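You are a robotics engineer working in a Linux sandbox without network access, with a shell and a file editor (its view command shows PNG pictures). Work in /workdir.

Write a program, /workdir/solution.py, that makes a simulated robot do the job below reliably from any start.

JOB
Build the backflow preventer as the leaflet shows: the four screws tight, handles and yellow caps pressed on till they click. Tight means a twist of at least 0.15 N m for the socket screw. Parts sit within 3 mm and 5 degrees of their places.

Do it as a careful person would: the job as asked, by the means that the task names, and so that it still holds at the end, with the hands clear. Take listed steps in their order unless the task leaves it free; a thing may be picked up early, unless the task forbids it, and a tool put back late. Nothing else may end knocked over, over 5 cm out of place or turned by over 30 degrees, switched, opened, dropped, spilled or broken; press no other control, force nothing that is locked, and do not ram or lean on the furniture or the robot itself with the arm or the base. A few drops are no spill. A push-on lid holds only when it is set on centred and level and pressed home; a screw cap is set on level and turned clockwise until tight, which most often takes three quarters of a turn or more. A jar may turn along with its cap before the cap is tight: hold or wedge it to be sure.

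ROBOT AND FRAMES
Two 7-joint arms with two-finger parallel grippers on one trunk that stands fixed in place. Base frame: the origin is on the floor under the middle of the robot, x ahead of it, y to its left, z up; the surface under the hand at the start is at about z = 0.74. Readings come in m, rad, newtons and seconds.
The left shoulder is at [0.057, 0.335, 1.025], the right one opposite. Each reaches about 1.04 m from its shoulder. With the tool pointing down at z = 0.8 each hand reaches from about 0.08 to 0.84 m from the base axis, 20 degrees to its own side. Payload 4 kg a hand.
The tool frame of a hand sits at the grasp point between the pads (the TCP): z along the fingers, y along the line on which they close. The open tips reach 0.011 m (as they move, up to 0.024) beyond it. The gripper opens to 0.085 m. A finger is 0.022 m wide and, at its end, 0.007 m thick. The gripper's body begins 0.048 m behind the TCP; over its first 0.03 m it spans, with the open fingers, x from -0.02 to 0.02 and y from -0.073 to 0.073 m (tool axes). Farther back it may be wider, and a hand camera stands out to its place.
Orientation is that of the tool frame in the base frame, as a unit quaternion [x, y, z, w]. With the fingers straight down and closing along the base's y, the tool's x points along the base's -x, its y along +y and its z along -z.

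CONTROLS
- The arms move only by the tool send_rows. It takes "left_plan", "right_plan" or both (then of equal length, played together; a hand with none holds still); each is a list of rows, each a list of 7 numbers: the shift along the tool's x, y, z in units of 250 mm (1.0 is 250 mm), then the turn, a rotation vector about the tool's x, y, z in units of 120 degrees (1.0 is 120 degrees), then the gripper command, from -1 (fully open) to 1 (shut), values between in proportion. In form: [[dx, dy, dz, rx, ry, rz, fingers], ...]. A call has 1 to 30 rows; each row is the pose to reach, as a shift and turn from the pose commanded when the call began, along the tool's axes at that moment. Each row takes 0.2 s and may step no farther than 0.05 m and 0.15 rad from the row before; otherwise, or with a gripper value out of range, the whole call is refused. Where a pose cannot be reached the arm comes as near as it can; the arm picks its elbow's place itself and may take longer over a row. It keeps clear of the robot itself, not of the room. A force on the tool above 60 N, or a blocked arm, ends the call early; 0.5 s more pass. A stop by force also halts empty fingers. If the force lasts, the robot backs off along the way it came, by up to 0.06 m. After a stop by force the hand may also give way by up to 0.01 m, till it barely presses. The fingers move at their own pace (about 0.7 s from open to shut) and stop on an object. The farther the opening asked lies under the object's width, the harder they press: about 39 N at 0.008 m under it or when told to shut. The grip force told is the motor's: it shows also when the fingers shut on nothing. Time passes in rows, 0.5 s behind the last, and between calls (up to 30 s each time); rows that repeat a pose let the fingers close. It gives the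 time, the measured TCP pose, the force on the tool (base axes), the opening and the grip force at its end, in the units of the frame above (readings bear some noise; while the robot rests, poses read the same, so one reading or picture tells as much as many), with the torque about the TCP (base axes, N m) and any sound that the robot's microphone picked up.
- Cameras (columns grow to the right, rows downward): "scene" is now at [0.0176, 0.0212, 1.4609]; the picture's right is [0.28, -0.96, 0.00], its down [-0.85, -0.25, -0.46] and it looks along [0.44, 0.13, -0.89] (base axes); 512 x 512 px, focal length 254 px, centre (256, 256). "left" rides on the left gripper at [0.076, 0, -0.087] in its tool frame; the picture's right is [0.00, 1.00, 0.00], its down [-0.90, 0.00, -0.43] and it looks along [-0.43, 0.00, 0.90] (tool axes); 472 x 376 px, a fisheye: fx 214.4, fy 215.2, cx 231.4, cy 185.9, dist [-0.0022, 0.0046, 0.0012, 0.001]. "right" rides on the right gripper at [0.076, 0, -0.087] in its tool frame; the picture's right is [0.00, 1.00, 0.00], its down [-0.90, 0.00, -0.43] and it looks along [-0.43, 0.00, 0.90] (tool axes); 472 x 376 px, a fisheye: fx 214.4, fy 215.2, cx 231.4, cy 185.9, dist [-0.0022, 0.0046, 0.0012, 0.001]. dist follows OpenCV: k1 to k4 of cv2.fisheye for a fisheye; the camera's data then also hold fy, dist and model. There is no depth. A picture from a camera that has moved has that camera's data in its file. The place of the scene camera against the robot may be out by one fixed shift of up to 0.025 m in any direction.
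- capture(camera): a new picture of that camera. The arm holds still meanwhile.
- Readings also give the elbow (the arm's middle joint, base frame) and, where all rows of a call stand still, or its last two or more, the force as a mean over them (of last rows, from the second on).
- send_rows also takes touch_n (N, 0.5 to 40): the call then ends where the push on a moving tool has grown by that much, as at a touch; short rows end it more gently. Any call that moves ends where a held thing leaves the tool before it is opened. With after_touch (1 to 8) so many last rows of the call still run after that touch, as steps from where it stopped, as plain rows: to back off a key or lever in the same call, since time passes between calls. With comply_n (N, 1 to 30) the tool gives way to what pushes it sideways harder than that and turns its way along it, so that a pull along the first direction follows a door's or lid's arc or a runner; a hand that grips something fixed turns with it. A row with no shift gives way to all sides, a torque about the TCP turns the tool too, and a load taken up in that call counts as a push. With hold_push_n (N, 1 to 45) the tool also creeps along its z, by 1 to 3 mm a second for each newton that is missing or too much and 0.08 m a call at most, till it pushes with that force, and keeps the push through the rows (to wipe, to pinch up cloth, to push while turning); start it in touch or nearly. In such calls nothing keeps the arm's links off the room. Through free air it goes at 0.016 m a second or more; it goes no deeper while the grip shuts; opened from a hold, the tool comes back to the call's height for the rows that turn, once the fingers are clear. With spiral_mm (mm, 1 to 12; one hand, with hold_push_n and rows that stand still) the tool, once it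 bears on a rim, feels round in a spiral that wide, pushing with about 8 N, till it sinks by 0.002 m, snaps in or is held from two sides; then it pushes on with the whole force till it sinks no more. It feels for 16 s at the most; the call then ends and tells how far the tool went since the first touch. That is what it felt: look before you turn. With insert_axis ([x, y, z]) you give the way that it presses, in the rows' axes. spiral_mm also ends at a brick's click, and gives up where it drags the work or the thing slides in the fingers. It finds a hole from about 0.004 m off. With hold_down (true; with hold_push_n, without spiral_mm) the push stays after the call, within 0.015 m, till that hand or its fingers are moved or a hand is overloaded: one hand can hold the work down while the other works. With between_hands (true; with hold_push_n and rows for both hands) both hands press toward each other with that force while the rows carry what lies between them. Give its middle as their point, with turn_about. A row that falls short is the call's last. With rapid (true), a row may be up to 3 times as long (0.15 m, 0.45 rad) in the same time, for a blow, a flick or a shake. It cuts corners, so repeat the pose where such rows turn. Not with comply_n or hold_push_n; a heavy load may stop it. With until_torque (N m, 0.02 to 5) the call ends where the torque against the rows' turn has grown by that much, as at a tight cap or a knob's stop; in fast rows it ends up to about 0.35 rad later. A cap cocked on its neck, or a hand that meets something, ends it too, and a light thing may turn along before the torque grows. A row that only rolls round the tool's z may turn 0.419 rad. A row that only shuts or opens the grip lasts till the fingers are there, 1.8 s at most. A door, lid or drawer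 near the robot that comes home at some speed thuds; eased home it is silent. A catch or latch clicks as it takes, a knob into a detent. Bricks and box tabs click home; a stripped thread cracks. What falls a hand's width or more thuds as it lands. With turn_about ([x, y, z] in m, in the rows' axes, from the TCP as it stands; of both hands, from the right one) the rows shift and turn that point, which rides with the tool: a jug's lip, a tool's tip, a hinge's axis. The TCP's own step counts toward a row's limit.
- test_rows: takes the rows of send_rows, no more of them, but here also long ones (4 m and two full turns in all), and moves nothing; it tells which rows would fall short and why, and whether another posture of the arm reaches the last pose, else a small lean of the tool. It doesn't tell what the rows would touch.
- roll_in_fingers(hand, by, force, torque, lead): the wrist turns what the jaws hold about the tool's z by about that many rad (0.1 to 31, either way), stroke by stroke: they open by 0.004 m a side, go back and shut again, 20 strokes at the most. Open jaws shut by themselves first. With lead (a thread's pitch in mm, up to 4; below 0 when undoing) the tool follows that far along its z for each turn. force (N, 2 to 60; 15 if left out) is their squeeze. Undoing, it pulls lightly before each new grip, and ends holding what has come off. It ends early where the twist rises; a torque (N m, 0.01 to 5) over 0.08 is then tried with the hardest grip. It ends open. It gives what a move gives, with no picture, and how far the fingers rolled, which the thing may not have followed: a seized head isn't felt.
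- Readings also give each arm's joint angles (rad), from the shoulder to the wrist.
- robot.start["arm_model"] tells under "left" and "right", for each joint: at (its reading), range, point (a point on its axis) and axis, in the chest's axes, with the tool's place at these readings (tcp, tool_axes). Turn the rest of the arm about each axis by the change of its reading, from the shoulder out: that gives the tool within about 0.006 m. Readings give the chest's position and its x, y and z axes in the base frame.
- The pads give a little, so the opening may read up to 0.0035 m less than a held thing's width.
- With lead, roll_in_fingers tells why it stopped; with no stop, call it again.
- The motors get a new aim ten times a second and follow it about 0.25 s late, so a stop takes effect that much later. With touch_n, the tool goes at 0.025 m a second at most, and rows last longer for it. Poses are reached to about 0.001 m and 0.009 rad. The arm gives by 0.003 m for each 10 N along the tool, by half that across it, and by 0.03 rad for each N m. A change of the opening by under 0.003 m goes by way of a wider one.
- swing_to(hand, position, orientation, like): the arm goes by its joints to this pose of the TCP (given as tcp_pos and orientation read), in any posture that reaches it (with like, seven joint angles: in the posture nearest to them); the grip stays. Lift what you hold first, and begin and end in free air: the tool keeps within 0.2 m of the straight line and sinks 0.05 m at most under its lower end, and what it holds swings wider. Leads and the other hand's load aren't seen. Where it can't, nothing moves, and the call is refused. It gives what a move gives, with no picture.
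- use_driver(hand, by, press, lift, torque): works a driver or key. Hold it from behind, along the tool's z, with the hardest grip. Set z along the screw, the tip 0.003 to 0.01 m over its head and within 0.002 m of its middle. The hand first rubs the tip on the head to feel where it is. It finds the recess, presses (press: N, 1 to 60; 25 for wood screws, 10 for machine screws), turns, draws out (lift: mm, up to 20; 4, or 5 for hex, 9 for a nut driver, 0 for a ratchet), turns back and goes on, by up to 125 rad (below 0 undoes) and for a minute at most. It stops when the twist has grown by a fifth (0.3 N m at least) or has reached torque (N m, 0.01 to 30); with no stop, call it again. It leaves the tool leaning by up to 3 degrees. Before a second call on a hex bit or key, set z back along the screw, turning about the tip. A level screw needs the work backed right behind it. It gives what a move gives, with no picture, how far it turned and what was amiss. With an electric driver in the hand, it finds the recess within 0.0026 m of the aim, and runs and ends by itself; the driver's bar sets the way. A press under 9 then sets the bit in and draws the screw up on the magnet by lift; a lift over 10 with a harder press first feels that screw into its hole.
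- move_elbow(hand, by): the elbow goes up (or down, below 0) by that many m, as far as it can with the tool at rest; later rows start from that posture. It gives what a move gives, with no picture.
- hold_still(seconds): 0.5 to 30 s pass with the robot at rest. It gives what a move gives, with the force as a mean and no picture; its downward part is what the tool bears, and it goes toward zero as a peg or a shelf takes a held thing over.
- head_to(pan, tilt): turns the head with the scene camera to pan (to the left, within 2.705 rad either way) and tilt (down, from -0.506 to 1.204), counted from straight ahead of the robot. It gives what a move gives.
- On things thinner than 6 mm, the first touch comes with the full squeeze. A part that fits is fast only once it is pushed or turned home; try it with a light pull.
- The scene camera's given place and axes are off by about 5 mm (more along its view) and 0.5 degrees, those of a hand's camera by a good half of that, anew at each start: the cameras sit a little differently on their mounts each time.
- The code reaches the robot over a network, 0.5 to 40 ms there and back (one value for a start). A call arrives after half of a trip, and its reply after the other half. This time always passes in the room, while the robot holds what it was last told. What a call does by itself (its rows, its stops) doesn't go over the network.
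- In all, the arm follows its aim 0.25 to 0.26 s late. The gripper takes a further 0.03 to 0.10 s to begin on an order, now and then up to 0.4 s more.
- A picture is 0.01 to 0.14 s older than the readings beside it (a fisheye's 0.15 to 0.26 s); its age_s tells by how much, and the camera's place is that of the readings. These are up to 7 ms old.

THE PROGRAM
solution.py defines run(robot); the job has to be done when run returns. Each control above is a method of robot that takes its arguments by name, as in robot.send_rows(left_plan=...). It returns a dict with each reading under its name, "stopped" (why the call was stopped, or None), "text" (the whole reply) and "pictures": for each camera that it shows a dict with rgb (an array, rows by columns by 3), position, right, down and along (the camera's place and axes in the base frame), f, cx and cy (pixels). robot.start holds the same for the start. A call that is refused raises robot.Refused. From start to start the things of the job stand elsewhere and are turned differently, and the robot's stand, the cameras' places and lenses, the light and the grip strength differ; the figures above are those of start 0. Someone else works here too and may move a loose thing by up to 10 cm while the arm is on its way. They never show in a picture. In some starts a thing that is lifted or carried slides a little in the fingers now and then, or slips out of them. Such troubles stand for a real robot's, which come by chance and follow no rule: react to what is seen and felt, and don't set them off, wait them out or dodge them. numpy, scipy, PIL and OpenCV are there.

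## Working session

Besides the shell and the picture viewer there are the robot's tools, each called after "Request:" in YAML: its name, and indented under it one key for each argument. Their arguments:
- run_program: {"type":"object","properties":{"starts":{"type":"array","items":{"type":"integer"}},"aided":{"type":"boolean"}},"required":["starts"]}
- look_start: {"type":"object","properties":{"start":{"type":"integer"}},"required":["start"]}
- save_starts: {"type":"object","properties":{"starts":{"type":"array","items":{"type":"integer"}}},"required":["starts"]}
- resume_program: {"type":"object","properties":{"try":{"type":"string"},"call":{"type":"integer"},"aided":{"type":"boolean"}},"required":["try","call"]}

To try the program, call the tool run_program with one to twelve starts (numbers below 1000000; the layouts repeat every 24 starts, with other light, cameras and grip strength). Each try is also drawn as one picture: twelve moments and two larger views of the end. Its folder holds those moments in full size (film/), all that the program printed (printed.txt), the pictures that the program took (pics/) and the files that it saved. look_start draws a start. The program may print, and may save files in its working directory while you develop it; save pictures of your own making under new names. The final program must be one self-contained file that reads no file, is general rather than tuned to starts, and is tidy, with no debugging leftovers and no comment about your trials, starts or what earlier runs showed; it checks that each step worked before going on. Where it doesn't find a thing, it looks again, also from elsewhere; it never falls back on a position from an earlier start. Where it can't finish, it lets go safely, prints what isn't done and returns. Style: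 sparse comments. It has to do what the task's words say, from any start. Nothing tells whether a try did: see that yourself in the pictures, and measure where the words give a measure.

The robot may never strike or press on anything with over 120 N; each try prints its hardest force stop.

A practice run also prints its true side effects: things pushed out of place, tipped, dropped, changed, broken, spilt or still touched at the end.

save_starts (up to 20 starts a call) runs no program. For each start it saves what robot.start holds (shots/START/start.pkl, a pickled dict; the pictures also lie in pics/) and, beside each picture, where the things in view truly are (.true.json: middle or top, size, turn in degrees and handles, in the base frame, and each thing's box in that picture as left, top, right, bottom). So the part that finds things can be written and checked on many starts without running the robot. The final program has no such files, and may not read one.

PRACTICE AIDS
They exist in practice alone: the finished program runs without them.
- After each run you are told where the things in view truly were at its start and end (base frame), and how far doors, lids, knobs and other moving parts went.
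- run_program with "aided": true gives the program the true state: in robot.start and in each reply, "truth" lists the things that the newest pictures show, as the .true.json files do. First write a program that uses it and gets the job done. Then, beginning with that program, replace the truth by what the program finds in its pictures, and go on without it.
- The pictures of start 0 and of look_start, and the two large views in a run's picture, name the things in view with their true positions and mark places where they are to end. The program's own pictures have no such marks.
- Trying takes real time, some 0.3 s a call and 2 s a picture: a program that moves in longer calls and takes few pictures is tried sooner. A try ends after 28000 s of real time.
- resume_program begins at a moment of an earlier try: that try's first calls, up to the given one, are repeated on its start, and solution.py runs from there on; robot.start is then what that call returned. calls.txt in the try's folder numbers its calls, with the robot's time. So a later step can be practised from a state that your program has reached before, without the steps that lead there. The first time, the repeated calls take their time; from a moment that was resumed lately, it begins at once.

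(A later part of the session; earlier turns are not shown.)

```bash
cd /workdir; cat src/d_arm.py; cat src/f_planning.py
```

```text
# ---------------------------------------------------------------- arms

UPPER_ARM, FOREARM, WRIST = 420.8, 314.5, 309.6
CAMERA = np.array([76.3, 0.0, -86.6])
TCP_IN_CAMERA = np.array([0.0, 31.6, 111.0])
OPEN = 85.0
TURN_UNIT = math.radians(120)


def tool(position, yaw, tilt=0.0):
    """A hand pose with a level closing line. At yaw 0 the camera is on the robot's side; tilt lowers it."""
    return at(*position, yaw) @ spin(y=PI - tilt)


def fingertip(gap):
    """How far the fingers reach beyond the TCP."""
    return float(np.interp(gap, (0, 15, 31, 44, 56, 70, 85), (23.9, 24.1, 23.4, 21.9, 19.6, 16, 11)))


def jaws(gap):
    tip, half = fingertip(gap), gap / 2
    prisms = [slab(20, 38, -80, -48)]
    for side in (-1, 1):
        prisms += [slab(11, 3.5, tip - 40, tip, y=side * (half + 3.5)),
                   slab(11, 6.4, tip - 40, tip - 7, y=side * (half + 6.4)),
                   slab(12.5, 11, tip - 44, tip - 39, y=side * (half + 11)),
                   slab(14, 15, tip - 48, tip - 43, y=side * (half + 15)),
                   slab(14, 17.5, tip - 56, tip - 47, y=side * (half + 17.5)),
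                   slab(19.5, 9, -60, tip - 55, y=side * (half * 0.6 + 10)),
                   slab(14, 13, -100, tip - 56, y=side * (half * 0.45 + 44))]
    return prisms


@lru_cache(maxsize=None)
def hand_shape(gap):
    return Shape(jaws(gap) + [disc(40, -160, -78), disc(48, -360, -160), slab(30, 15, -135, -83, x=67),
                              slab(14, 22, -122, -83, x=-43), slab(15, 44, -170, -140, x=63)])


def hand_view(picture, pose, gap, mount):
    """The camera is placed from the tool's reading, so that both hands see in one frame."""
    axes = np.array([picture[k] for k in ("right", "down", "along")]).T
    view = View(dict(picture, position=(pose[:3, 3] - axes @ TCP_IN_CAMERA) / 1000), mount)
    return view.without([(Shape(jaws(gap)), pose)])


def between(start, end, step=40.0, turn=None, turn_step=0.13):
    """Poses from start (left out) to end, turning about the vertical by turn, else the short way round."""
    turn = wrapped(heading(end) - heading(start)) if turn is None else turn
    rest = Rotation.from_matrix((inverse(start) @ at(yaw=-turn) @ end)[:3, :3]).as_rotvec()
    count = max(1, math.ceil(distance(start, end) / step), math.ceil(math.hypot(turn, *rest) / turn_step))
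    return [frame(start[:3, 3] + s * (end - start)[:3, 3], (at(yaw=s * turn) @ start @ spin(*s * rest))[:3, :3])
            for s in np.arange(1, count + 1) / count]


@dataclass
class Load:
    part: object
    held: np.ndarray    # its pose in the hand
    width: float


class Arm:
    def __init__(self, robot, side):
        self.robot, self.side, self.sign = robot, side, 1 if side == "left" else -1
        points = robot.start["arm_model"][side]["point"]
        self.shoulder = 1000 * (np.array([*points[0][:2], points[1][2]]) + robot.start["chest position"])
        self.mount = np.zeros(6)
        self.command, self.load, self.heard, self.stuck = -1.0, None, "", False
        self.read(robot.start)

    def read(self, reply):
        self.reply = reply  #D
        self.stopped = reply["stopped"]
        self.heard += str(reply.get("heard", ""))
        self.pose = frame(1000 * np.array(reply[self.side + "_tcp_pos"]),
                          Rotation.from_quat(reply[self.side + "_orientation"]).as_matrix())
        self.gap = 1000 * reply[self.side + "_finger_gap"]
        self.elbow = 1000 * np.array(reply[self.side + "_elbow"])
        self.force = np.array(reply.get(self.side + "_mean force", reply[self.side + "_ft_force"]))
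        self.torque = np.array(reply[self.side + "_ft_torque"])

    def call(self, control, **arguments):
        try:
            self.read(control(**arguments))
        except self.robot.Refused as refusal:
            raise Failed(f"the robot refused a move: {refusal}") from None
        if self.load and (self.gap < self.load.width - 4.5 or "left the tool" in (self.stopped or "")):
            load, self.load = self.load, None
            self.fingers(load.width + 7)
            raise Failed(f"the {load.part.kind.name} slipped out of the fingers")

    def look(self):
        picture = self.robot.capture(camera=self.side)["pictures"][self.side]
        return hand_view(picture, self.pose, self.gap, self.mount)

    def contact(self):
        """Points just outside the hand where it bears on something, as the force and torque tell."""
        force = np.linalg.norm(self.force)
        steps = np.arange(-300, 100, 2)[:, None] * self.force / force
        line = self.pose[:3, 3] + 1000 * np.cross(self.force, self.torque) / force ** 2 + steps
        gaps = hand_shape(round(self.gap)).signed_distance(apply(inverse(self.pose), line))
        first = np.argmax(gaps <= max(gaps.min(), 0) + 0.5)
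        return line[max(first - 4, 0):first + 1]

    def ring(self, pose):
        """The wrist as seen from the shoulder, and the level distances at which it may be."""
        wrist = pose[:3, 3] - WRIST * pose[:3, 2] - self.shoulder
        return wrist, max(255, 135 + 0.75 * wrist[2]), math.sqrt(max(724 ** 2 - wrist[2] ** 2, 0))

    def spare_reach(self, pose):
        wrist, near, far = self.ring(pose)
        return min(math.hypot(*wrist[:2]) - near, far - math.hypot(*wrist[:2]), self.spare_room(pose))

    def spare_room(self, pose):
        """How much nearer the hand may come to the robot's trunk and its other shoulder."""
        other = self.shoulder[0] + 50, -self.shoulder[1]
        axis = [pose[:2, 3] - back * pose[:2, 2] for back in (WRIST, 200, 100)]
        return min(axis[0][0] - 30, *(math.dist(point, other) - 165 for point in axis))

    def pulled_in(self, pose):
        wrist, near, far = self.ring(pose)
        level = math.hypot(*wrist[:2])
        return shifted(pose, wrist * (1, 1, 0) * (np.clip(level, near + 0.1, far - 0.1) / level - 1))

    def posture(self, pose):
        """With the elbow up: the arm's heading, the slopes of upper arm and forearm, and the wrist's three joints."""
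        x, y, z = self.ring(pose)[0]
        span, slope, ahead = math.hypot(x, y, z), math.atan2(z, math.hypot(x, y)), math.atan2(y, x)
        upper, fore = (math.acos(min((a ** 2 + span ** 2 - b ** 2) / (2 * a * span), 1))
                       for a, b in ((UPPER_ARM, FOREARM), (FOREARM, UPPER_ARM)))
        hand = (at(yaw=ahead) @ spin(y=PI / 2 - slope + fore))[:3, :3].T @ pose[:3, :3]
        return np.array([ahead, slope + upper, slope - fore, math.atan2(hand[1, 2], hand[0, 2]),
                         math.acos(min(hand[2, 2], 1)), math.atan2(-hand[2, 1], hand[2, 0])])

    def spare_turn(self, pose):
        """How far the wrist's joints are from their stops."""
        twist, bend, roll = self.posture(pose)[3:]
        return min(PI - abs(twist), PI - abs(roll), 3 * (2.04 - bend), 2 * bend)

    def rows(self, poses):
        steps = [inverse(self.pose) @ pose for pose in poses]
        return [[*(step[:3, 3] / 250), *(Rotation.from_matrix(step[:3, :3]).as_rotvec() / TURN_UNIT)]
                for step in steps]

    def send(self, rows, **options):
        plan = [[*map(float, row), self.command][:7] for row in rows]
        self.call(self.robot.send_rows, **{self.side + "_plan": plan}, **options)

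    def follow(self, poses, settle=2, **options):
        """Goes through the poses; any stop that was not asked for is a failure."""
        poses = [p for a, b in zip([self.pose] + poses, poses) for p in between(a, b, 46, turn_step=0.14)]
        setbacks = 0
        while poses:
            some, poses = between(self.pose, poses[0], 48, turn_step=0.145) + poses[1:20], poses[20:]
            self.send(self.rows(some + some[-1:] * (0 if poses else settle)), **options)
            if "left the tool" in (self.stopped or ""):
                poses = some[min(range(len(some)), key=lambda k: distance(some[k], self.pose)):] + poses
            elif self.stopped and options:
                return
            elif self.stopped:
                raise Failed(f"the {self.side} arm was stopped: {self.stopped}")
            elif distance(self.pose, some[-1]) > 12 or angle_between(self.pose, some[-1]) > 0.06:
                poses.insert(0, some[-1])
            else:
                continue
            setbacks += 1
            if setbacks > 2 or np.linalg.norm(self.force) > 8:
                self.stuck = np.linalg.norm(self.force) < 4
                raise Failed(f"the {self.side} arm fell short")

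    def move(self, pose, step=40.0, **options):
        self.follow(between(self.pose, pose, step), **options)

    def touch_down(self, pose, step):
        """Moves toward the pose until the tool has met something twice at the same place."""
        for attempt in range(5):
            start = self.pose
            self.move(pose, step, touch_n=4, settle=0)
            if not self.stopped or attempt and distance(start, self.pose) < 1:
                return

    def align(self, pose, point=(0, 0, 0), tolerance=0.35):
        """Brings a point that rides with the tool exactly to where pose puts it."""
        for attempt in range(7):
            if np.linalg.norm(self.force) > 8:
                raise Failed(f"something is in the {self.side} hand's way")
            error = apply(pose, point) - apply(self.pose, point)
            if math.hypot(*error[:2]) < tolerance + 0.03 * attempt and abs(error[2]) < 0.8 \
                    and angle_between(self.pose, pose) < 0.012:
                return
            aim = pose if angle_between(self.pose, pose) > 0.006 else self.pose
            self.move(shifted(aim, apply(self.pose, point) - apply(aim, point) + error * (0.7 if attempt else 1)),
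                      settle=0)

    def by_joints(self, goal, step):
        """A straight way to goal on which the wrist's joints go evenly from their first angles to their last."""
        first, last = self.posture(self.pose), self.posture(goal)
        count = math.ceil(max(distance(self.pose, goal) / step, np.abs(last - first).sum() / 0.15, 1))
        way = []
        for share in np.arange(1, count + 1) / count:
            ahead, _, slope, twist, bend, roll = first + share * (last - first)
            axes = at(yaw=ahead) @ spin(y=PI / 2 - slope) @ at(yaw=twist) @ spin(y=bend) @ at(yaw=roll + PI)
            way.append(shifted(axes, self.pose[:3, 3] + share * (goal - self.pose)[:3, 3]))
        return way

    def across(self, goal, step=40.0):
        """The way to goal within reach that suits the wrist, if possible turning about the vertical only."""
        short = wrapped(heading(goal) - heading(self.pose))
        ways = [between(self.pose, goal, step, turn) for turn in (short, short - math.copysign(2 * PI, short))]
        ways = [[self.pulled_in(pose) for pose in way] for way in ways + [self.by_joints(goal, step)]]
        return max(ways, key=lambda way: min(min(0.5, self.spare_turn(pose), 0.7 + self.spare_room(pose) / 100)
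                                             for pose in way))

    def glide(self, goal):
        self.follow(self.across(self.pulled_in(goal)))
        self.raise_elbow()

    def level(self, height, step=12.0, settle=0):
        """Up or down to this height, as straight as the reach allows."""
        goal = shifted(self.pose, (height - self.pose[2, 3]) * UP)
        self.follow([self.pulled_in(pose) for pose in between(self.pose, goal, step)], settle)

    def aim_fingers(self, gap):
        self.command = float(np.clip(1 - 2 * gap / OPEN, -1, 1))

    def fingers(self, gap):
        self.aim_fingers(gap)
        self.send([[0] * 6])

    def roll(self, angle, **options):
        count = math.ceil(abs(angle) / 0.4)
        self.send([[0, 0, 0, 0, 0, s * angle / TURN_UNIT] for s in np.arange(1, count + 1) / count], **options)

    def ratchet(self, count, stroke, lead):
        """Shuts the fingers, rolls clockwise, opens them as they were and rolls back, count times."""
        rows, shares = [], np.linspace(0, 1, 5)
        for k in range(count):
            rows += [[0, 0, (k + s) * lead / 250, 0, 0, s * stroke / TURN_UNIT, 1] for s in shares]
            rows += [[0, 0, (k + 1) * lead / 250, 0, 0, s * stroke / TURN_UNIT] for s in shares[::-1]]
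        self.send(rows)

    def relax(self):
        """Gives way until the tool bears next to nothing."""
        for _ in range(3):
            self.call(self.robot.hold_still, seconds=0.5)
            if np.linalg.norm(self.force) < 2.5:
                return
            self.send(self.rows([shifted(self.pose, self.force * (0.15, 0.15, 0.3))]))

    def swing(self, pose, joints):
        self.call(self.robot.swing_to, hand=self.side, position=(pose[:3, 3] / 1000).tolist(), like=joints,
                  orientation=Rotation.from_matrix(pose[:3, :3]).as_quat().tolist())

    def raise_elbow(self):
        missing = self.shoulder[2] + UPPER_ARM * math.sin(self.posture(self.pose)[1]) - self.elbow[2]
        if missing > 12:
            self.call(self.robot.move_elbow, hand=self.side, by=float(missing - 2) / 1000)

    def azimuth(self, point):
        return math.atan2(point[1] - self.shoulder[1], point[0] - self.shoulder[0])

    def rest_pose(self):
        return tool((400, 580 * self.sign, 1000), PI + 0.63 * self.sign)

    def unfold(self):
        """From any posture in free air to the rest pose, with the elbow up."""
        self.swing(self.rest_pose(), [-0.63, 0.32, 0, 1.55, 0, 1.27, 0])

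    def untangle(self):
        """Out of a posture in which the joints have come to their stops."""
        self.stuck = False
        self.send(self.rows(between(self.pose, shifted(self.pose, (1020 - self.pose[2, 3]) * UP), 15)))
        if self.pose[2, 3] > TABLE + CRUISE:
            self.unfold()


# ---------------------------------------------------------------- planning

LOOK_BACK = 50.0


class Surroundings:
    """What to keep clear of near a place: the table, known things, clutter, and the unseen room above clutter."""

    def __init__(self, table, clouds, centre, failures):
        self.failures = [pose for pose in failures if np.linalg.norm(pose[:3, 3] - centre) < 170]
        self.wariness = 1 + 3 * sum(np.linalg.norm(pose[:3, 3] - centre) < 45 for pose in failures)
        clouds = [cloud[np.linalg.norm(cloud[:, :2] - centre[:2], axis=1) < 220] for cloud in clouds]
        self.table, self.cloud = table, np.vstack(clouds).T.astype(np.float32, order="C")
        self.group = np.repeat(range(len(clouds)), [len(cloud) for cloud in clouds])

    def clearances(self, shape, pose, limit=7.0):
        back = inverse(pose).astype(np.float32)
        local = back[:3, :3] @ self.cloud + back[:3, 3:]
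        near = np.flatnonzero(shape.may_be_near(local, limit))
        gaps = shape.signed_distance(local[:, near].T)
        return [gaps[self.group[near] == group].min(initial=limit) for group in range(3)]

    def cost(self, shape, poses):
        worst = 0
        for pose in poses:
            known, clutter, unseen = self.clearances(shape, pose)
            if known < 0.5 or shape.lowest(pose) < self.table + 0.6:
                return math.inf
            worst = max(worst, (7 - known) ** 2 / 8 + 2 / known - 2 / 7 + min((7 - unseen) / 4, 3)
                        + self.wariness * min((7 - clutter) ** 2 / 12, 35))
        return worst + 6 * sum(any(distance(pose, failure) < 12 and angle_between(pose, failure) < 0.5
                                   for pose in poses[:2]) for failure in self.failures)


@dataclass
class Option:
    cost: float = math.inf
    arm: Arm = None
    grasp: np.ndarray = None
    width: float = 0.0
    margin: float = 0.0
    leave: np.ndarray = None
    release: np.ndarray = None


def cheapest(options):
    return min(options, key=lambda option: option.cost, default=Option())


def best_choice(choices):
    """The cheapest of these pairs of a place and an option."""
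    return min(choices, key=lambda choice: choice[1].cost, default=(None, Option()))


def lean_cost(pose):
    if pose[2, 2] > -0.35 or abs(pose[2, 1]) > 0.52:
        return math.inf
    return 5 * max(lean(pose) - 0.75, 0) + 6 * abs(pose[2, 1])


def setting_cost(kind, grip, stance):
    """The least cost of holding a part in this stance on a bare table."""
    poses = [stance @ turn @ grip.pose for turn in kind.turns]
    return min((lean_cost(pose) for pose in poses if hand_shape(grip.width).lowest(pose) > 0.6), default=math.inf)


@lru_cache(maxsize=None)
def righting_step(kind, fall):
    """From one of its stances: the poses that a part can be brought into next, and the best grips for that."""
    for goals in (kind.landings, [at(z=5) @ kind.stances[1][0]]):
        costs = {grip: grip.cost + setting_cost(kind, grip, kind.stances[fall][0])
                 + min(setting_cost(kind, grip, goal) for goal in goals) for grip in kind.side_grips}
        if min(costs.values()) < math.inf:
            break
    return goals, [grip for grip in sorted(costs, key=costs.get)[:12] if costs[grip] < math.inf]


def posture_cost(arm, poses):
    reach = min(map(arm.spare_reach, poses))
    turn = min(map(arm.spare_turn, poses)) if reach > 0 else 0
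    if turn < 0.55:
        return math.inf
    if lean(poses[0]) > 0.5:
        lifts = np.array([0.5, 1]) * max(TABLE + CRUISE + 25 - poses[-1][2, 3], 0)
        if min(arm.spare_turn(arm.pulled_in(shifted(poses[-1], lift * UP))) for lift in lifts) < 0.4:
            return math.inf
    twist = abs(wrapped(heading(poses[0]) - arm.azimuth(poses[0][:3, 3]) - PI))
    return 4 * max(1.1 - turn, 0) + max(20 - reach, 0) / 10 + 0.3 * twist + lean_cost(poses[0])


def best_of_each(arms, kind, pose, grips, way_from, rate):
    """For each arm and grip, the best option over all turns of the hand about the part at pose."""
    best = defaultdict(Option)
    for grip, turn in product(grips, kind.turns):
        grasp = pose @ turn @ grip.pose
        if lean_cost(grasp) == math.inf or hand_shape(grip.width).lowest(grasp) < TABLE:
            continue
        way = way_from(grasp)
        costs = {arm: posture_cost(arm, way[:2]) for arm in arms}
        if any(cost < best[arm, grip].cost for arm, cost in costs.items()):
            option = rate(way, grip.width)
            for arm, cost in costs.items():
                best[arm, grip] = cheapest([best[arm, grip], replace(option, cost=option.cost + cost, arm=arm)])
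    return best


def way_out(grasp):
    """A grasp, the pose from which the hand looks at it, and others that it passes on leaving."""
    back = [grasp @ at(z=-step) for step in (0, LOOK_BACK, 12, 28)]
    return back + [shifted(back[1], height * UP) for height in (30, 60)]


def grasps(arms, part, built, surroundings, grips, margins=(14,)):
    large = [(shape, pose) for shape, pose in built if shape in (BODY, COVER)]

    def leaving(way):
        return min(0.3 * surroundings.cost(part.kind.shape, [pose @ inverse(way[0]) @ part.pose for pose in way[1:]]), 20)

    def rate(way, width):
        cost, margin = min((surroundings.cost(hand_shape(width + m), way) + (14 - m) / 3, m) for m in margins)
        if cost == math.inf:
            return Option()
        unseen, carrying = 8 * hidden(part.spots, apply(way[1], CAMERA), large), leaving(way)
        if carrying > 1:
            upward = [shifted(way[0], height * UP) for height in (0, 60, 12, 28, 90)]
            if leaving(upward) < carrying - 0.5:
                way, carrying = upward, leaving(upward)
        cost = max(cost, surroundings.cost(hand_shape(width), way if cost or carrying else way[:1]))
        return Option(cost + unseen + carrying, None, way[0], width, margin, way[1])

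    return best_of_each(arms, part.kind, part.pose, grips, way_out, rate)


def way_down(kind, release):
    return [shifted(release, lift * UP) for lift in (0, kind.hover + 8, 70)]


def releases(arms, kind, place, surroundings, grips):
    return best_of_each(arms, kind, place, grips, lambda pose: way_down(kind, pose),
                        lambda way, width: Option(surroundings.cost(hand_shape(width + 7), way), grasp=way[0]))


def combine(picks, puts, current, care=1.0, extra=0.0):
    return cheapest(replace(pick, release=puts[arm, grip].grasp,
                            cost=pick.cost + puts[arm, grip].cost + care * grip.cost + (arm is not current) + extra)
                    for (arm, grip), pick in picks.items())


def best_grips(picks, count, extra=lambda grip: 0):
    costs = defaultdict(lambda: math.inf)
    for (_, grip), pick in picks.items():
        if pick.cost < math.inf:
            costs[grip] = min(costs[grip], pick.cost + grip.cost + extra(grip))
    return [grip for grip in sorted(costs, key=costs.get)[:count] if costs[grip] < math.inf]


def best_view(arms, part, turn, built, surroundings, current):
    """A pose from which the hand's camera sees the part closely, turned so far from the easiest way."""
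    options = []
    for arm, tilt, back in product(arms, (0.35, 0.15, 0, -0.3, -0.6), (45, 80, 140)):
        pose = tool(part.top, arm.azimuth(part.top) + PI + turn, tilt) @ at(z=-back)
        cost = posture_cost(arm, [pose]) + back / 25 + 6 * (0.35 - tilt) + 8 * (arm is not current)
        if cost < cheapest(options).cost:
            cost += surroundings.cost(hand_shape(OPEN), [shifted(pose, lift * UP) for lift in (-10, 0, 40)])
            options.append(Option(cost + 5 * hidden(part.spots, apply(pose, CAMERA), built), arm, pose))
    return cheapest(options)


def best_drag(arms, part, surroundings):
    """How to draw a part out of a corner with a fingertip's lower edge on its top, far enough back not to tip it."""
    shape, radius = part.kind.shape, part.kind.shape.prisms[0, 2]
    bore = max([r for _, _, r, z in shape.holes if r > 5 and apply(part.pose, z * UP)[2] > part.top[2] - 1], default=-1)
    ways = []
    for angle in np.arange(24) * PI / 12:
        shift = 33 * np.array([math.cos(angle), math.sin(angle), 0])
        if all(surroundings.clearances(shape, shifted(part.pose, s * shift))[0] > 0.5 for s in (0.2, 0.4, 0.7)):
            ways.append(((30 - min(surroundings.clearances(shape, shifted(part.pose, shift), 30))) / 6, shift))
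    costs, shifts = zip(*sorted(ways, key=lambda way: way[0])[:8]) if ways else ((), np.zeros((0, 3)))
    offsets, trials = np.linspace(-0.7, 0.7, 5) * radius, []
    for side, yaw, x, y in product((0, -1, 1), np.arange(24) * PI / 12, offsets, offsets):
        edge = apply(at(yaw=yaw), [(x, y + along, 0) for along in np.linspace(-1, 1, 15) * (3 if side else 6.5)])
        edge = edge[(bore + 1 < np.linalg.norm(edge, axis=1)) & (np.linalg.norm(edge, axis=1) < radius - 1)]
        if len(edge) >= 5:
            behind = -edge @ np.transpose(shifts) / 33
            footing = (behind + np.sqrt(radius ** 2 + behind ** 2 - (edge ** 2).sum(1)[:, None])).max(0)
            risks = costs + 2 * np.maximum(0.75 * (part.top[2] - surroundings.table) - footing, 0)
            trials += [(risks[k] + 3 * tilt + abs(side), tilt, side, at(*part.top, yaw) @ at(x, y), shifts[k])
                       for k in np.argsort(risks)[:2] for tilt in (0.5, 0.8, 0.97, 1.12)]
    best = Option()
    for risk, tilt, side, spot, shift in sorted(trials, key=lambda trial: trial[0]):
        if risk > best.cost:
            break
        gap = 64 * abs(side)
        press = spot @ tool((0, side * (gap / 2 + 3.5), 0), 0, -tilt) @ at(11, 0, -fingertip(gap))
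        way = [shifted(press, s * shift) for s in (0, 0.3, 0.6, 1)]
        cost = risk + surroundings.cost(hand_shape(gap), way + way_out(press)[1:])
        if cost < best.cost:
            best = cheapest([best] + [Option(cost + posture_cost(arm, way + way_out(press)[1:2]), arm, press, gap,
                                             release=way[-1]) for arm in arms])
    return best
```

```bash
cd /workdir; cat src/e_finding.py; cat src/b_models.py
```

```text
# ---------------------------------------------------------------- finding the bench

AREA = 260, 420


def ramp(value, low, high):
    return np.clip((value - low) / (high - low), 0, 1)


def tints(image, white):
    """Log colour channels against the white of the picture."""
    logs = np.log(np.maximum(image, 0) + 12) - np.log(white + 12)
    return logs[..., 0], logs[..., 1], logs[..., 2]


def find_body(view):
    """The body's rough pose in a picture of the head camera, and how well the brass fits it."""
    grid = plane(at(600, 0, TABLE + 45), 600, 700, 4)
    image, seen = view.flatten(grid)
    red, green, blue = tints(image, view.white)
    brass = (ramp(red - blue, 0.3, 0.65) * ramp(green - blue, 0.1, 0.3) * ramp(red - green, 0, 0.1) * seen)
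    best = (-1, None)
    for yaw in np.radians(np.arange(-88, 89, 2)):
        x, y, _ = np.moveaxis(np.abs(plane(at(yaw=-yaw), 200, 200, 4)), -1, 0)
        body = ((x < 16) & (y < 170)) | ((x < 28) & (y < 69))
        beside = (x > 26) & (x < 55) & (y < 190) & ~body
        score = cv2.filter2D(brass, -1, body / body.sum() - 0.7 * beside / beside.sum(),
                             borderType=cv2.BORDER_CONSTANT)
        cell = np.unravel_index(score.argmax(), score.shape)
        if score[cell] > best[0]:
            best = score[cell], at(*grid[cell][:2], TABLE + FLANGE_HEIGHT, yaw) @ at(12, 0)
    return best


def find_flange(views, guess):
    grid = plane(guess, 110, 150, 1.5)
    fields = [(edge_field(image, 1.3) * seen, seen) for image, seen in (view.flatten(grid) for view in views)]
    field = sum(f for f, _ in fields) / np.maximum(sum(seen for _, seen in fields), 2)
    points, tangents = FLANGE.outline(1e4 * UP)
    best = (-1, None)
    for yaw in np.radians(np.arange(-10, 11, 2)):
        score = edge_match(field, apply(at(yaw=yaw), points), apply(at(yaw=yaw), tangents), 1.5)
        cell = np.unravel_index(score.argmax(), score.shape)
        if score[cell] > best[0]:
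            best = score[cell], at(*grid[cell], heading(guess) + yaw)
    return best


def calibrate(views, body, mount, spread):
    """Fits a camera's mount and the body's pose to the flange together."""
    numbers = fit(views, FLANGE, lambda n: body @ at(*n[:4]), [*spread, 3, 3, 3, 0.006, 0.006, 0.006],
                  (6, 4, 3, 2, 1.5, 1.5), mount=mount)
    return body @ at(*numbers[:4])


def find_leaflet(views, body):
    """The leaflet is the leaning plane behind the body on which the views' print coincides."""
    prints = []
    for view in views:
        grey = np.log(view.rgb.mean(2) + 12)
        detail = ndimage.gaussian_filter(grey, 2, (0, 1))
        prints.append(view.free * detail / np.sqrt(ndimage.gaussian_filter(detail ** 2, 6) + 0.0002))
    sheet = plane(spin(y=LEAFLET_LEAN - PI / 2) @ at(85, -20), 70, 190, 5)

    def foot(away, yaw):
        return body @ at(away, 0, -FLANGE_HEIGHT, yaw)

    def match(trial):
        samples = [view.sample(view.project(apply(foot(*trial), sheet)), p) for view, p in zip(views, prints)]
        return np.mean(sum(samples) ** 2 - sum(s ** 2 for s in samples))

    away, yaw = max(product(range(25, 220, 6), np.arange(-0.5, 0.51, 0.04)), key=match)
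    return foot(*max(product(away + np.arange(-4, 5, 2), yaw + np.arange(-0.03, 0.031, 0.015)), key=match))


def find_clutter(views, area):
    """Points above the grey table that look coloured from all sides: blocks, tubes and tools."""
    coloured = [(np.ptp(tints(view.rgb, view.white), axis=0) > 0.38).astype(np.float32) for view in views]
    cloud = []
    for height in range(4, 140, 10):
        grid = plane(area @ at(z=height), *AREA, 4)
        votes = seen_by = 0
        for view, mask in zip(views, coloured):
            pixels = view.project(grid)
            seen = view.sample(pixels, view.free) > 0.9
            votes, seen_by = votes + seen * (view.sample(pixels, mask) > 0.5), seen_by + seen
        cloud.append(grid[(seen_by >= 3) & (votes >= 0.8 * seen_by)])
    return np.vstack(cloud)


# ---------------------------------------------------------------- finding the parts

def redness(red, green, blue):
    return ramp(red - green, 0.1, 0.4) * ramp(blue - green, -0.45, -0.25)


def yellowness(red, green, blue):
    return ramp(np.minimum(red, green) - blue, 0.15, 0.5) * ramp(green - red, -0.4, -0.25)


def orangeness(red, green, blue):
    return ramp(red - green, 0.05, 0.25) * ramp(green - blue, 0.15, 0.35)


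def blueness(red, green, blue):
    return ramp(blue - red, 0.25, 0.55)


def greenness(red, green, blue):
    return ramp(green - np.maximum(red, blue), 0.04, 0.15)


def greyness(red, green, blue):
    return ramp(np.maximum(np.abs(red - blue), np.abs(red - green)), 0.5, 0.3)


def paleness(red, green, blue):
    return greyness(red, green, blue) * ramp(green, -1.2, -0.7)


def darkness(red, green, blue):
    return greyness(red, green, blue) * ramp(green, -0.2, -0.6)


def around(radius, z):
    return [(radius * math.cos(a), radius * math.sin(a), z) for a in np.arange(8) * PI / 4]


def plate_spots(z):
    return [(x, y, z) for x in (-22, 22) for y in (-42, 0, 42)] + [(0, y, z) for y in (-62, -48, 48, 62)]


@dataclass(eq=False)
class Grip:
    width: float
    pose: np.ndarray    # of the tool, on the upright part
    cost: float
    plain: bool


def grips(width, tip, low, high, twists=(0,), cost=0, aside=(0,)):
    """Grips with the fingertips at height tip and the pads between low and high: tilted, shifted and twisted."""
    pad = [(x, 0, -z) for x in np.arange(-10.75, 11, 0.5) for z in np.arange(0.25, 30, 0.5)]
    found = []
    for tilt in (0, -0.15, 0.15, -0.25, -0.3, 0.3, -0.45, 0.45, -0.6, 0.6, -0.75, -0.95, -1.15):
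        tips = tool((0, 0, max(tip, low + 11 * abs(math.sin(tilt)))), 0, tilt)
        x, _, z = apply(tips, pad).T
        covered = x[z < high]
        for shift, twist, far in product((0, -5, 5, -9, 9), twists, aside):
            offset = shift - covered.mean()
            if np.sum(np.abs(covered + offset) < 1) >= min(24, 5 * (high - low)):
                pose = at(yaw=twist) @ shifted(tips, (offset + far, 0, 0)) @ at(z=-fingertip(width))
                found.append(Grip(width, pose, cost + 7 * abs(tilt) + (shift / 4) ** 2 + 3 * abs(twist) + abs(far) / 4,
                                  not (shift or twist or far or tilt == -0.25 or tilt < -0.7)))
    return found


def side_grips(kind, width, patch, half_x, half_z):
    """Grips from all round on two opposite patches of a toppled part. The y of their frame runs between them."""
    spots = list(product(np.linspace(-half_x, half_x, 5), [0], np.linspace(-half_z, half_z, 15)))
    tilts = [PI / 2] if kind.round and abs(patch[2, 1]) > 0.5 else np.arange(-15, 17) * PI / 16
    found = []
    for tilt, across, deep in product(tilts, (0, -3, 3, -6, 6, -8.5, 8.5), (-0.5, 1.5, 3, 5)):
        tips = tool((0, 0, 0), 0, tilt) @ at(across, 0, deep)
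        x, _, z = apply(inverse(tips), spots).T
        inset = np.minimum(11 - np.abs(x), -z)
        share, pose = np.mean(inset > 1), patch @ tips @ at(z=-fingertip(width))
        if share > 0.25 and inset.max() > 2.8 \
                and hand_shape(width + 2).signed_distance(apply(inverse(kind.turns[0] @ pose), kind.points)).min() > 0:
            found.append(Grip(width, pose, 9 - 3 * share + 1.5 * max(5 - inset.max(), 0), False))
    return found


def sides(width, z, half_height, half_width=0, yaw=0, aside=0):
    return width, at(aside, 0, z, yaw), half_width, half_height


def ends(length, half_width):
    return length, at(z=length / 2) @ spin(x=PI / 2), half_width, half_width


@dataclass(eq=False)
class Kind:
    name: str
    shape: Shape
    colour: object
    spots: list         # where its colour shows
    level: float        # height of its clearest rim
    grips: list = ()
    places: list = ()   # on the body
    home: float = 0.0   # height of its foot there
    entry: float = 0.0  # lift at which it meets its counterpart
    hover: float = 0.0  # lift at which it is clear of the body
    rest: float = 0.0   # height of its foot on the bench
    falls: list = ()    # other ways to rest: tilt, and height of the clearest edges
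    props: list = ()    # likewise, ways to lean on something
    patches: list = ()  # where it can be gripped then
    leans: list = ()    # poses on an edge or in the air from which it settles upright
    round: bool = True
    clicks: bool = False

    def __post_init__(self):
        self.spots, self.points = np.array(self.spots, float), self.shape.surface()
        self.plain_grips = [grip for grip in self.grips if grip.plain]
        self.middle = self.points[:, 2].max() / 2 * UP
        self.stances = [(at(z=self.rest), self.rest + self.level)] + [self.toppled(*fall) for fall in self.falls]
        self.landings = [np.eye(4), *self.leans]

    def toppled(self, tilt, level):
        pose = spin(y=tilt) @ frame(-self.middle)
        return shifted(pose, -self.shape.lowest(pose) * UP), level

    @cached_property
    def side_grips(self):
        return [grip for patch in self.patches for grip in side_grips(self, *patch)]

    @cached_property
    def turns(self):
        """The turns about its axis under which a grip stays the same."""
        return [at(yaw=yaw) for yaw in (np.arange(24) * PI / 12 if self.round else (PI / 2, -PI / 2))]

    def tinted(self, image, white):
        """How much each pixel has this colour. Glare pales it, and a burnt-out pixel may be yellow."""
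        channels = np.array(tints(image, white))
        boosted = channels + 2.5 * ramp(image.max(-1), 190, 235) * (channels - channels.mean(0))
        burnt = (self.colour is yellowness) * 0.6 * ramp(np.minimum(image[..., 0], image[..., 1]), 240, 252)
        return np.max([self.colour(*channels), self.colour(*boosted), burnt], 0)


KINDS = {kind.name: kind for kind in (
    Kind("seat", SEAT, paleness, around(12, 19.5), 19.5, grips(31, 11.5, 11, 19.5), BORES, -10, 10, 22,
         falls=[(PI / 2, 17)], patches=[sides(31, 9.7, 9.7), ends(19.5, 11)]),
    Kind("poppet", POPPET, redness, around(10.5, 15.2) + around(3, 31.8), 15.2, grips(14.8, 19, 17, 31.8),
         BORES, -2, 11.5, 15, falls=[(1.16, 14), (1.9, 11), (PI, 19)],
         patches=[sides(26, 13.8, 1.4), ends(31.8, 5)]),
    Kind("gasket", GASKET, greenness, plate_spots(3.2), 3.2,
         grips(55.8, -1.5, -6, 3.2) + grips(55.8, 0.9, 0.9, 3.2, cost=5, aside=(0, -20, 20))
         + grips(18.8, 0.9, 0.9, 3.2, (PI / 2,))[:1], [(0, 0)], 0, 9.5, 34, rest=18, falls=[(0, 3.2)], props=[(1.1, 47)],
         patches=[(3.2, at(x, 22, 1.6) @ spin(x=PI / 2), 5, 5) for x in (-42, 0, 42)], round=False,
         leans=[turned(np.eye(4), side * np.array((28, 0, 0)), (0, side * 1.2, 0)) for side in (-1, 1)]),
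    Kind("cover", COVER, darkness, plate_spots(7), 7, grips(56, 2, 1.3, 7, aside=(0, -16, 16)),
         [(0, 0)], 3, 6.5, 31, falls=[(1.97, 46), (PI, 31)], props=[(1, 48)],
         patches=[sides(56, 3.5, 3.5, 8, aside=30), sides(80.4, 22, 7, yaw=PI / 2)], round=False,
         leans=[turned(np.eye(4), side * np.array(edge), side * np.array(turn)) for side in (-1, 1)
                for edge, turn in (((0, 69, 0), (-1, 0, 0)), ((28, 0, 0), (0, 0.7, 0)))]),
    Kind("screw", SCREW, paleness, around(5, 33), 33, grips(13, 24.5, 21, 33), SCREW_HOLES, -1, 17.3, 21,
         falls=[(1.45, 6), (PI, 7.7)], patches=[sides(13, 29.1, 3.8), sides(8, 11, 10), ends(33, 2.8)]),
    Kind("handle", HANDLE, blueness, around(5, 18) + [(0, y, 16.5) for y in (-22, -15, 15, 22)], 16.5,
         grips(18, 5, 2, 18, (0, -0.3, 0.3)) + grips(52.8, 11.5, 9, 16.5, (PI / 2,)), STEMS, -3, 10, 14,
         falls=[(PI / 2, 11), (PI, 16)], patches=[sides(52.8, 9.4, 7, 2.5, PI / 2), ends(18.3, 6)],
         leans=[at(z=3)], round=False, clicks=True),
    Kind("cap", CAP, yellowness, around(5, 15.6) + around(4, 4)[::2], 15.6, grips(16, 5, 2, 15.6), COCKS, -3, 10, 14,
         falls=[(PI / 2, 9), (PI, 15.6)], patches=[sides(16, 7.8, 7.8), ends(15.6, 5)], leans=[at(z=5)],
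         clicks=True))}
BLOCK = Kind("key in its block", KEY_IN_BLOCK, orangeness, [(x, y, 121.5) for x in (-36, -12, 12, 36) for y in (-4, 4)],
             121.5, round=False)
KEY = Kind("key", Shape([disc(3.3, 0, 84), disc(7, 84, 100), slab(48, 8, 100, 116)]), None, [], 116,
           entry=32, hover=40, round=False)


@dataclass(eq=False)
class Part:
    kind: Kind
    pose: np.ndarray
    examined: bool = False

    @property
    def middle(self):
        return apply(self.pose, self.kind.middle)

    @property
    def top(self):
        points = self.points
        highest = points[points[:, 2] > points[:, 2].max() - 0.5]
        return np.array([*(highest.min(0) + highest.max(0))[:2] / 2, points[:, 2].max()])

    @property
    def upright(self):
        return self.pose[2, 2] > 0.97

    @property
    def points(self):
        return apply(self.pose, self.kind.points)

    @property
    def spots(self):
        return apply(self.pose, self.kind.spots)

    @property
    def placed(self):
        return self.kind.shape, self.pose

    def overlaps(self, other):
        """Whether the middle of one lies over or under the other."""
        return any(a.kind.shape.signed_distance(apply(inverse(a.pose), b.middle + np.arange(-40, 41)[:, None] * UP)).min()
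                   < 3 for a, b in ((self, other), (other, self)))

    def sits_at(self, place, slack=1.0):
        error = inverse(place) @ self.pose
        off = apply(error, self.kind.middle) - self.kind.middle
        skew = 0 if self.kind.round else abs(wrapped(2 * heading(error))) / 2
        return (math.hypot(*off[:2]) + 50 * skew < slack * (1.5 if self.kind.round else 0.9)
                and abs(off[2]) < 2 * slack and error[2, 2] > math.cos(0.07 * slack))


def sharpness(view, point):
    """How much a view counts for a thing at this point: near and steep views count most."""
    way = view.eye - point
    span = np.linalg.norm(way, axis=-1)
    return (200 / np.maximum(span, 170)) ** 2 * (way[..., 2] / span) ** 2


def likeness(views, kind, pose, others=()):
    """From 0 to 1: how well the views show this part at this pose; and how much they could tell."""
    edges = colour = weights = 0
    for view in views:
        points, tangents = view.outline(kind.shape, pose, others)
        spots = view.project(apply(pose, kind.spots))
        if len(points) < 12:
            continue
        shown = view.inside(spots)
        weight = sharpness(view, pose[:3, 3]) * shown.mean() * len(points)
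        edges += weight * view.agreement(*view.trace(pose, points, tangents)).mean()
        colour += weight * (kind.tinted(view.sample(spots), view.white) * shown).sum() / max(shown.sum(), 1)
        weights += weight
    return (max(edges, 0) / weights * ramp(colour / weights, 0.15, 0.7) if weights else 0), weights


@dataclass(eq=False)
class Sighting(Part):
    score: float = 0.0
    weight: float = 0.0     # how many edges it explains, and how sharply


def clearest(views, kind, pose):
    middle, top = apply(pose, [kind.middle, kind.level * UP])
    return sorted(views, key=lambda view: -sharpness(view, middle) * view.shows(top))[:5]


def snapped(views, kind, pose, others):
    """Of the poses near this one on its level, the one whose edges agree best with the views."""
    middle, steps, merit = apply(pose, kind.middle), np.linspace(-4.5, 4.5, 7), 0
    trials = np.array([at(*middle + (x, y, 0), yaw) @ frame(-middle) @ pose
                       for x, y, yaw in product(steps, steps, (0, -0.2, 0.2, -0.4, 0.4))])
    axes = trials[:, :3, :3].transpose(0, 2, 1)
    for view in clearest(views, kind, pose):
        points, tangents = (values[::2] for values in view.outline(kind.shape, pose, others))
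        if len(points):
            edges = view.trace(np.eye(4), points @ axes + trials[:, None, :3, 3], tangents @ axes)
            merit = merit + sharpness(view, middle) * view.agreement(*edges).sum(1)
    return trials[np.argmax(merit)]


def refine(views, kind, pose, reaches=(3, 2, 1.5), others=(), free=0.0):
    """Fits a part's pose to the views: on its level, or with free also in height and tilt."""
    middle, views = apply(pose, kind.middle), clearest(views, kind, pose)

    def place(numbers):
        return shifted(turned(pose, middle, numbers[3:6]), numbers[:3]) @ at(yaw=numbers[6])

    spread = [5, 5, 5 * free, 0.2 * free, 0.2 * free, 0.15 * (lean(pose) > 0.1), 0.1 * (not kind.round)]
    fitted = place(fit(views, kind.shape, place, spread, reaches, others))
    return Sighting(kind, fitted, False, *likeness(views, kind, fitted, others))


def change(view, earlier, grid):
    """From 0 to 1 on a grid: where a view differs from an earlier one."""
    (now, seen), (then, seen_then) = view.flatten(grid), earlier.flatten(grid)
    both = seen & seen_then
    ratio = ndimage.gaussian_filter(np.log((np.maximum(now, 0) + 25) / (np.maximum(then, 0) + 25)), (1, 1, 0))
    ratio -= np.median(ratio[both], 0) if both.any() else 0
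    return ndimage.maximum_filter(np.where(both, ramp(np.abs(ratio).max(2), 0.1, 0.25), 1), 3)


def overlay(views, before, kind, grid):
    """The new edges and the part's colour on a level grid, averaged over the views."""
    field = colour = total = np.zeros(grid.shape[:2])
    for view, earlier in zip_longest(views, before):
        image, seen = view.flatten(grid)
        weight = ndimage.binary_erosion(seen, iterations=2) * sharpness(view, grid)
        field = field + weight * edge_field(image, 1.0) * (change(view, earlier, grid) if earlier else 1)
        colour, total = colour + weight * kind.tinted(image, view.white), total + weight
    return field / (total + 0.05), (colour / (total + 0.01)).astype(np.float32)


def propose(views, kind, stance, level, area, half_x, half_y, count, before=(), step=1.5):
    """The likeliest poses of a part that rests in this stance on a level area and was not there before."""
    grid = plane(area @ at(z=level), half_x, half_y, step)
    field, colour = overlay(views, before, kind, grid)
    points, tangents = kind.shape.outline(apply(inverse(stance), 1e4 * UP))
    points, tangents, spots = apply(stance, points), tangents @ stance[:3, :3].T, apply(stance, kind.spots)
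    lying = lean(stance) > 0.1
    near = np.abs(points[:, 2] - level) < (8 if lying else 2.5)
    spots = spots[(spots[:, 2] > level - 1) | (stance[2, 2] < 0.99)]
    yaws = np.arange(0, 2 * PI if lying else 0.01 if kind.round else PI, 3.0 / np.abs(points[:, :2]).max())
    scores = []
    for yaw in yaws:
        turn = at(yaw=yaw)
        tinted = cv2.filter2D(colour, -1, stencil(apply(turn, spots), 1, step).real.astype(np.float32))
        scores.append(edge_match(field, apply(turn, points[near]), apply(turn, tangents[near]), step)
                      * ramp(tinted, 0.1, 0.7))
    best, turns = np.max(scores, 0), np.argmax(scores, 0)
    peaks = np.argwhere((best == ndimage.maximum_filter(best, 9)) & (best > 0.1))
    poses = [at(*grid[row, column][:2], area[2, 3], heading(area) + yaws[turns[row, column]])
             for row, column in sorted(peaks, key=lambda cell: -best[tuple(cell)])[:count]]
    return [pose @ at(yaw=turn) @ stance for pose in poses for turn in ((0, PI) if lying else (0,))]


def distinct(sightings, known=()):
    """The sightings, best first, that lie apart from the known parts and from better ones."""
    chosen = []
    for sighting in sightings:
        if not any(sighting.overlaps(other) for other in [*known, *chosen]):
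            chosen.append(sighting)
    return chosen


def find_standing(views, kinds, area):
    """The parts of these kinds that stand on the bench, best first."""
    found = [refine(views, kind, pose) for kind in kinds
             for pose in propose(views, kind, *kind.stances[0], area, *AREA, 3 * len(kind.places) + 2)]
    globals()['FOUND'] = [(p.score, p) for p in found]  #D
    return sorted((part for part in found if part.score > 0.28), key=lambda part: -part.score)


def hollowness(views, part, built):
    """From -1 to 1: whether the foot of a handle or cap shows a dark socket, and its top none."""
    votes = weights = 0
    for view, (z, side) in product(views, ((0, -1), (2 * part.kind.middle[2], 1))):
        way = apply(inverse(part.pose), view.eye) - z * UP
        facing = side * way[2] / np.linalg.norm(way)
        spots = apply(part.pose, around(1.5, z) + around(3, z) + around(6.3, z))
        pixels = view.project(spots)
        if facing > 0.3 and view.sample(pixels, view.free).mean() > 0.8 and hidden(spots, view.eye, built) < 0.1:
            light = np.log(np.maximum(view.sample(pixels).sum(1), 0) + 30)
            dark = ramp(np.median(light[16:]) - np.median(light[:16]), 0.05, 0.3)
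            votes, weights = votes + facing * side * (0.4 - dark), weights + facing
    return votes / (0.6 * weights + 0.2)


def hidden(points, eye, things):
    """The share of the points that the things cover."""
    return np.any([shape.hides(apply(inverse(pose), points), apply(inverse(pose), eye)) for shape, pose in things],
                  0).mean()


def plausibility(views, part, table, built):
    """About 1 if the part has room and support at its pose, the views can tell, and it is the likely way round."""
    points = part.points[::2]
    gaps = np.min([shape.clearance(apply(inverse(pose), points)) for shape, pose in built], 0)
    room = ramp(np.mean(gaps < -1), 0.3, 0.08) * ramp(points[:, 2].min() - table, -4, -1)
    shown = room and ramp(np.mean([hidden(part.spots, view.eye, built) for view in views]), 1, 0.6)
    support = 1 - 0.2 * ramp(min(gaps.min(), points[:, 2].min() - table), 2, 5)
    way_round = 1 - 0.15 * (part.pose[2, 2] < -0.8)
    if shown and part.kind.clicks:
        way_round = way_round ** 2 + 0.3 * hollowness(views, part, built)
    return room * shown * support * way_round


def find_lying(views, before, kind, areas, others, free, count, plausible):
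    """Sightings of a part in any stance on any of the areas (pose and half sizes), less what the views before show."""
    def old(pose):
        return likeness([view for view in before if view.shows(apply(pose, kind.middle))], kind, pose, others)[0]

    def best(poses, count):
        poses = [snapped(views, kind, pose, others) if lean(pose) > 0.1 else pose
                 for pose in poses if plausible(Part(kind, shifted(pose, 5 * free * UP)))]
        return sorted(poses, key=lambda pose: 0.5 * old(pose) - likeness(views, kind, pose, others)[0])[:count]

    found = []
    for stance in kind.stances + [kind.toppled(*prop) for prop in kind.props]:
        poses = best([pose for area, *size in areas for pose in propose(views, kind, *stance, area, *size, count, before)], 4)
        turns = [yaw * PI / 6 * UP for yaw in range(1, 12) if lean(stance[0]) > 0.1] + around(0.45, 0) * free
        poses += best([turned(pose, apply(pose, kind.middle), turn) for pose in poses[:2] for turn in turns], 3)
        found += [refine(views, kind, pose, (4, 3, 2, 1.5), others, free) for pose in poses]
    for part in found:
        part.score = (part.score - 0.8 * old(part.pose)) * plausible(part)
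    return [part for part in found if part.score > 0.12]


def settled(pose, kind, table):
    """The pose set straight if it nearly is, else turned about its axis till its y is level, as the fingers need."""
    middle = apply(pose, kind.middle)
    if lean(pose) < 0.1 and abs(kind.shape.lowest(pose) - table) < 2.5:
        pose = turned(pose, middle, np.cross(pose[:3, 2], UP) * np.sign(pose[2, 2]))
        return shifted(pose, (table - kind.shape.lowest(pose)) * UP)
    if lean(pose) > (0.01 if kind.round else 0.8):
        return pose @ at(yaw=wrapped(2 * math.atan2(pose[2, 1], pose[2, 0])) / 2)
    return pose


def find_slide(view, hand, load):
    """The held part's pose in the hand if the view shows that it has slid, else None."""
    shape, pads = load.part.kind.shape, (fingertip(load.width) - 5) * UP

    def slid(x, z, turn):
        return shifted(turned(load.held, pads, (0, turn, 0)), (x, 0, z))

    def match(numbers):
        pose = hand @ slid(*numbers)
        points, tangents = view.outline(shape, pose)
        return view.agreement(*view.trace(pose, points, tangents)).mean() if len(points) > 12 else 0

    def settle(start, spread, reaches):
        return start + fit([view], shape, lambda n: hand @ slid(*start + n), spread, reaches)

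    def worth(numbers):
        return match(numbers) - 0.0015 * (numbers[0] ** 2 + numbers[1] ** 2) - 0.3 * numbers[2] ** 2

    starts = [np.array([0.82 * shift, 0.58 * shift, turn]) for shift in np.arange(-5, 5.1, 1.25)
              for turn in np.arange(-0.36, 0.37, 0.09)]
    best = max((settle(start, [0.5, 0.5, 0.05], (2, 1.5)) for start in sorted(starts, key=worth)[-4:]), key=worth)
    still = max((np.array([0.82 * shift, 0.58 * shift, turn]) for shift in (-0.8, -0.4, 0, 0.4, 0.8)
                 for turn in (-0.04, 0, 0.04)), key=match)
    log('   in hand', load.part.kind.name, best * (1, 1, 57.3), 'match %.2f worth %.2f still %.2f' % (match(best), worth(best), match(still)))  #D
    globals()['SLIDE'] = best, worth(best), match(still), slid(*best)  #D
    return slid(*best) if worth(best) > max(match(still) + 0.08, 0.3) else None


def find_key(view, hand, held):
    """The key's pose in the hand, from a view across its bar."""
    def place(numbers):
        return hand @ shifted(turned(held, np.zeros(3), (0, numbers[2], 0)), (numbers[0], 0, numbers[1]))

    points, tangents = view.outline(KEY_PROFILE, hand @ held)
    shifts = np.array(list(product(np.arange(-30, 30.1, 1.2), np.arange(-12, 12.1, 1.2))))
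    best = (0.2, None)
    for turn in np.arange(-0.5, 0.51, 0.02):
        pose = place((0, 0, turn))
        trials = apply(pose, points) + (shifts @ hand[:3, [0, 2]].T)[:, None]
        match = view.agreement(*view.trace(np.eye(4), trials, tangents @ pose[:3, :3].T)).mean(1)
        if match.max() > best[0]:
            best = match.max(), np.array([*shifts[match.argmax()], turn])
    if best[1] is None:
        raise Failed("the key does not show in the hand")
    numbers = best[1] + fit([view], KEY_PROFILE, lambda n: place(best[1] + n), [2, 2, 0.04], (2, 1.5, 1.5))
    log('   key seen', '%.2f' % best[0], best[1] * (1, 1, 57.3), numbers * (1, 1, 57.3))  #D
    return inverse(hand) @ place(numbers)


BORES = [(0, -21), (0, 21)]
SCREW_HOLES = [(-18, 58), (18, -58), (18, 58), (-18, -58)]
STEMS = [(0, -130), (0, 130)]
COCKS = [(0, -90), (0, 90), (-50, 0)]


def plate_holes(radius, z, places):
    return [(x, y, radius, z) for x, y in places]


FLANGE = Shape([slab(28, 69, -0.1, 0, corner=9)], plate_holes(15.7, 0, BORES) + plate_holes(4, 0, SCREW_HOLES), 3)
BODY = Shape([slab(28, 69, -10, 0, corner=9), slab(22, 43, -60, -10), slab(14, 185, -47, -17),
              slab(14, 7, -37, -23, x=-36), disc(6.5, -38, -12, -50, 0)]
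             + [disc(8.5, -17, -4, x, y) for x, y in COCKS] + [disc(5, -4, 7, x, y) for x, y in COCKS]
             + [p for _, y in STEMS for p in (slab(18, 27, -50, -14, y=y), disc(9, -14, -4, y=y),
                                              slab(4, 4, -4, 7, y=y), slab(18, 8, -60, -14, y=y * 1.28),
                                              slab(31, 8, -60, -55, y=y * 1.28))], FLANGE.holes)
SEAT = Shape([disc(15.5, 0, 19.5)], [(0, 0, 9, 19.5), (0, 0, 9, 0), (0, 0, 15.5, 3.5), (0, 0, 15.5, 16)])
POPPET = Shape([disc(7.6, 0, 12.4), disc(13, 12.4, 15.2), disc(7.4, 15.2, 31.8)])
GASKET = Shape([slab(27.9, 69, 0, 3.2, corner=9.5)],
               plate_holes(16, 3.2, BORES) + plate_holes(4.8, 3.2, SCREW_HOLES), 3)
COVER = Shape([slab(28, 69, 0, 7, corner=9)] + [disc(8.7, 6, 13.3, x, y) for x, y in SCREW_HOLES]
              + [disc(19.2, 6, 31, x, y) for x, y in BORES], plate_holes(4.8, 13.3, SCREW_HOLES) + FLANGE.holes, 3)
SCREW = Shape([disc(4, 0, 25.3), disc(6.5, 25.3, 33)], [(0, 0, 3.3, 33)], 1.5)
HANDLE = Shape([disc(9, 0, 18.3), slab(3.4, 26.4, 2.3, 16.5)], [(0, 0, 4.6, 0), (0, 0, 9, 11.7)])
CAP = Shape([disc(7.3, 0, 13), disc(8, 13, 15.6)], [(0, 0, 5.3, 0)], 1.5)
KEY_IN_BLOCK = Shape([slab(45, 27, 0, 42), disc(3.3, 42, 94), disc(7, 94, 115), slab(48, 7.5, 114.5, 121.5)], step=3)
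KEY_PLACE = at(z=10)
KEY_BAR, BAR_ON_KEY = Shape([disc(8, -45.6, 45.6), disc(5.6, -48, 48)]), at(z=108) @ spin(y=PI / 2)
KEY_PROFILE = Shape([disc(3.3, 0, 84), disc(7, 84, 100), slab(47, 0.1, 100, 116)])
BODY_POINTS = BODY.surface()
```

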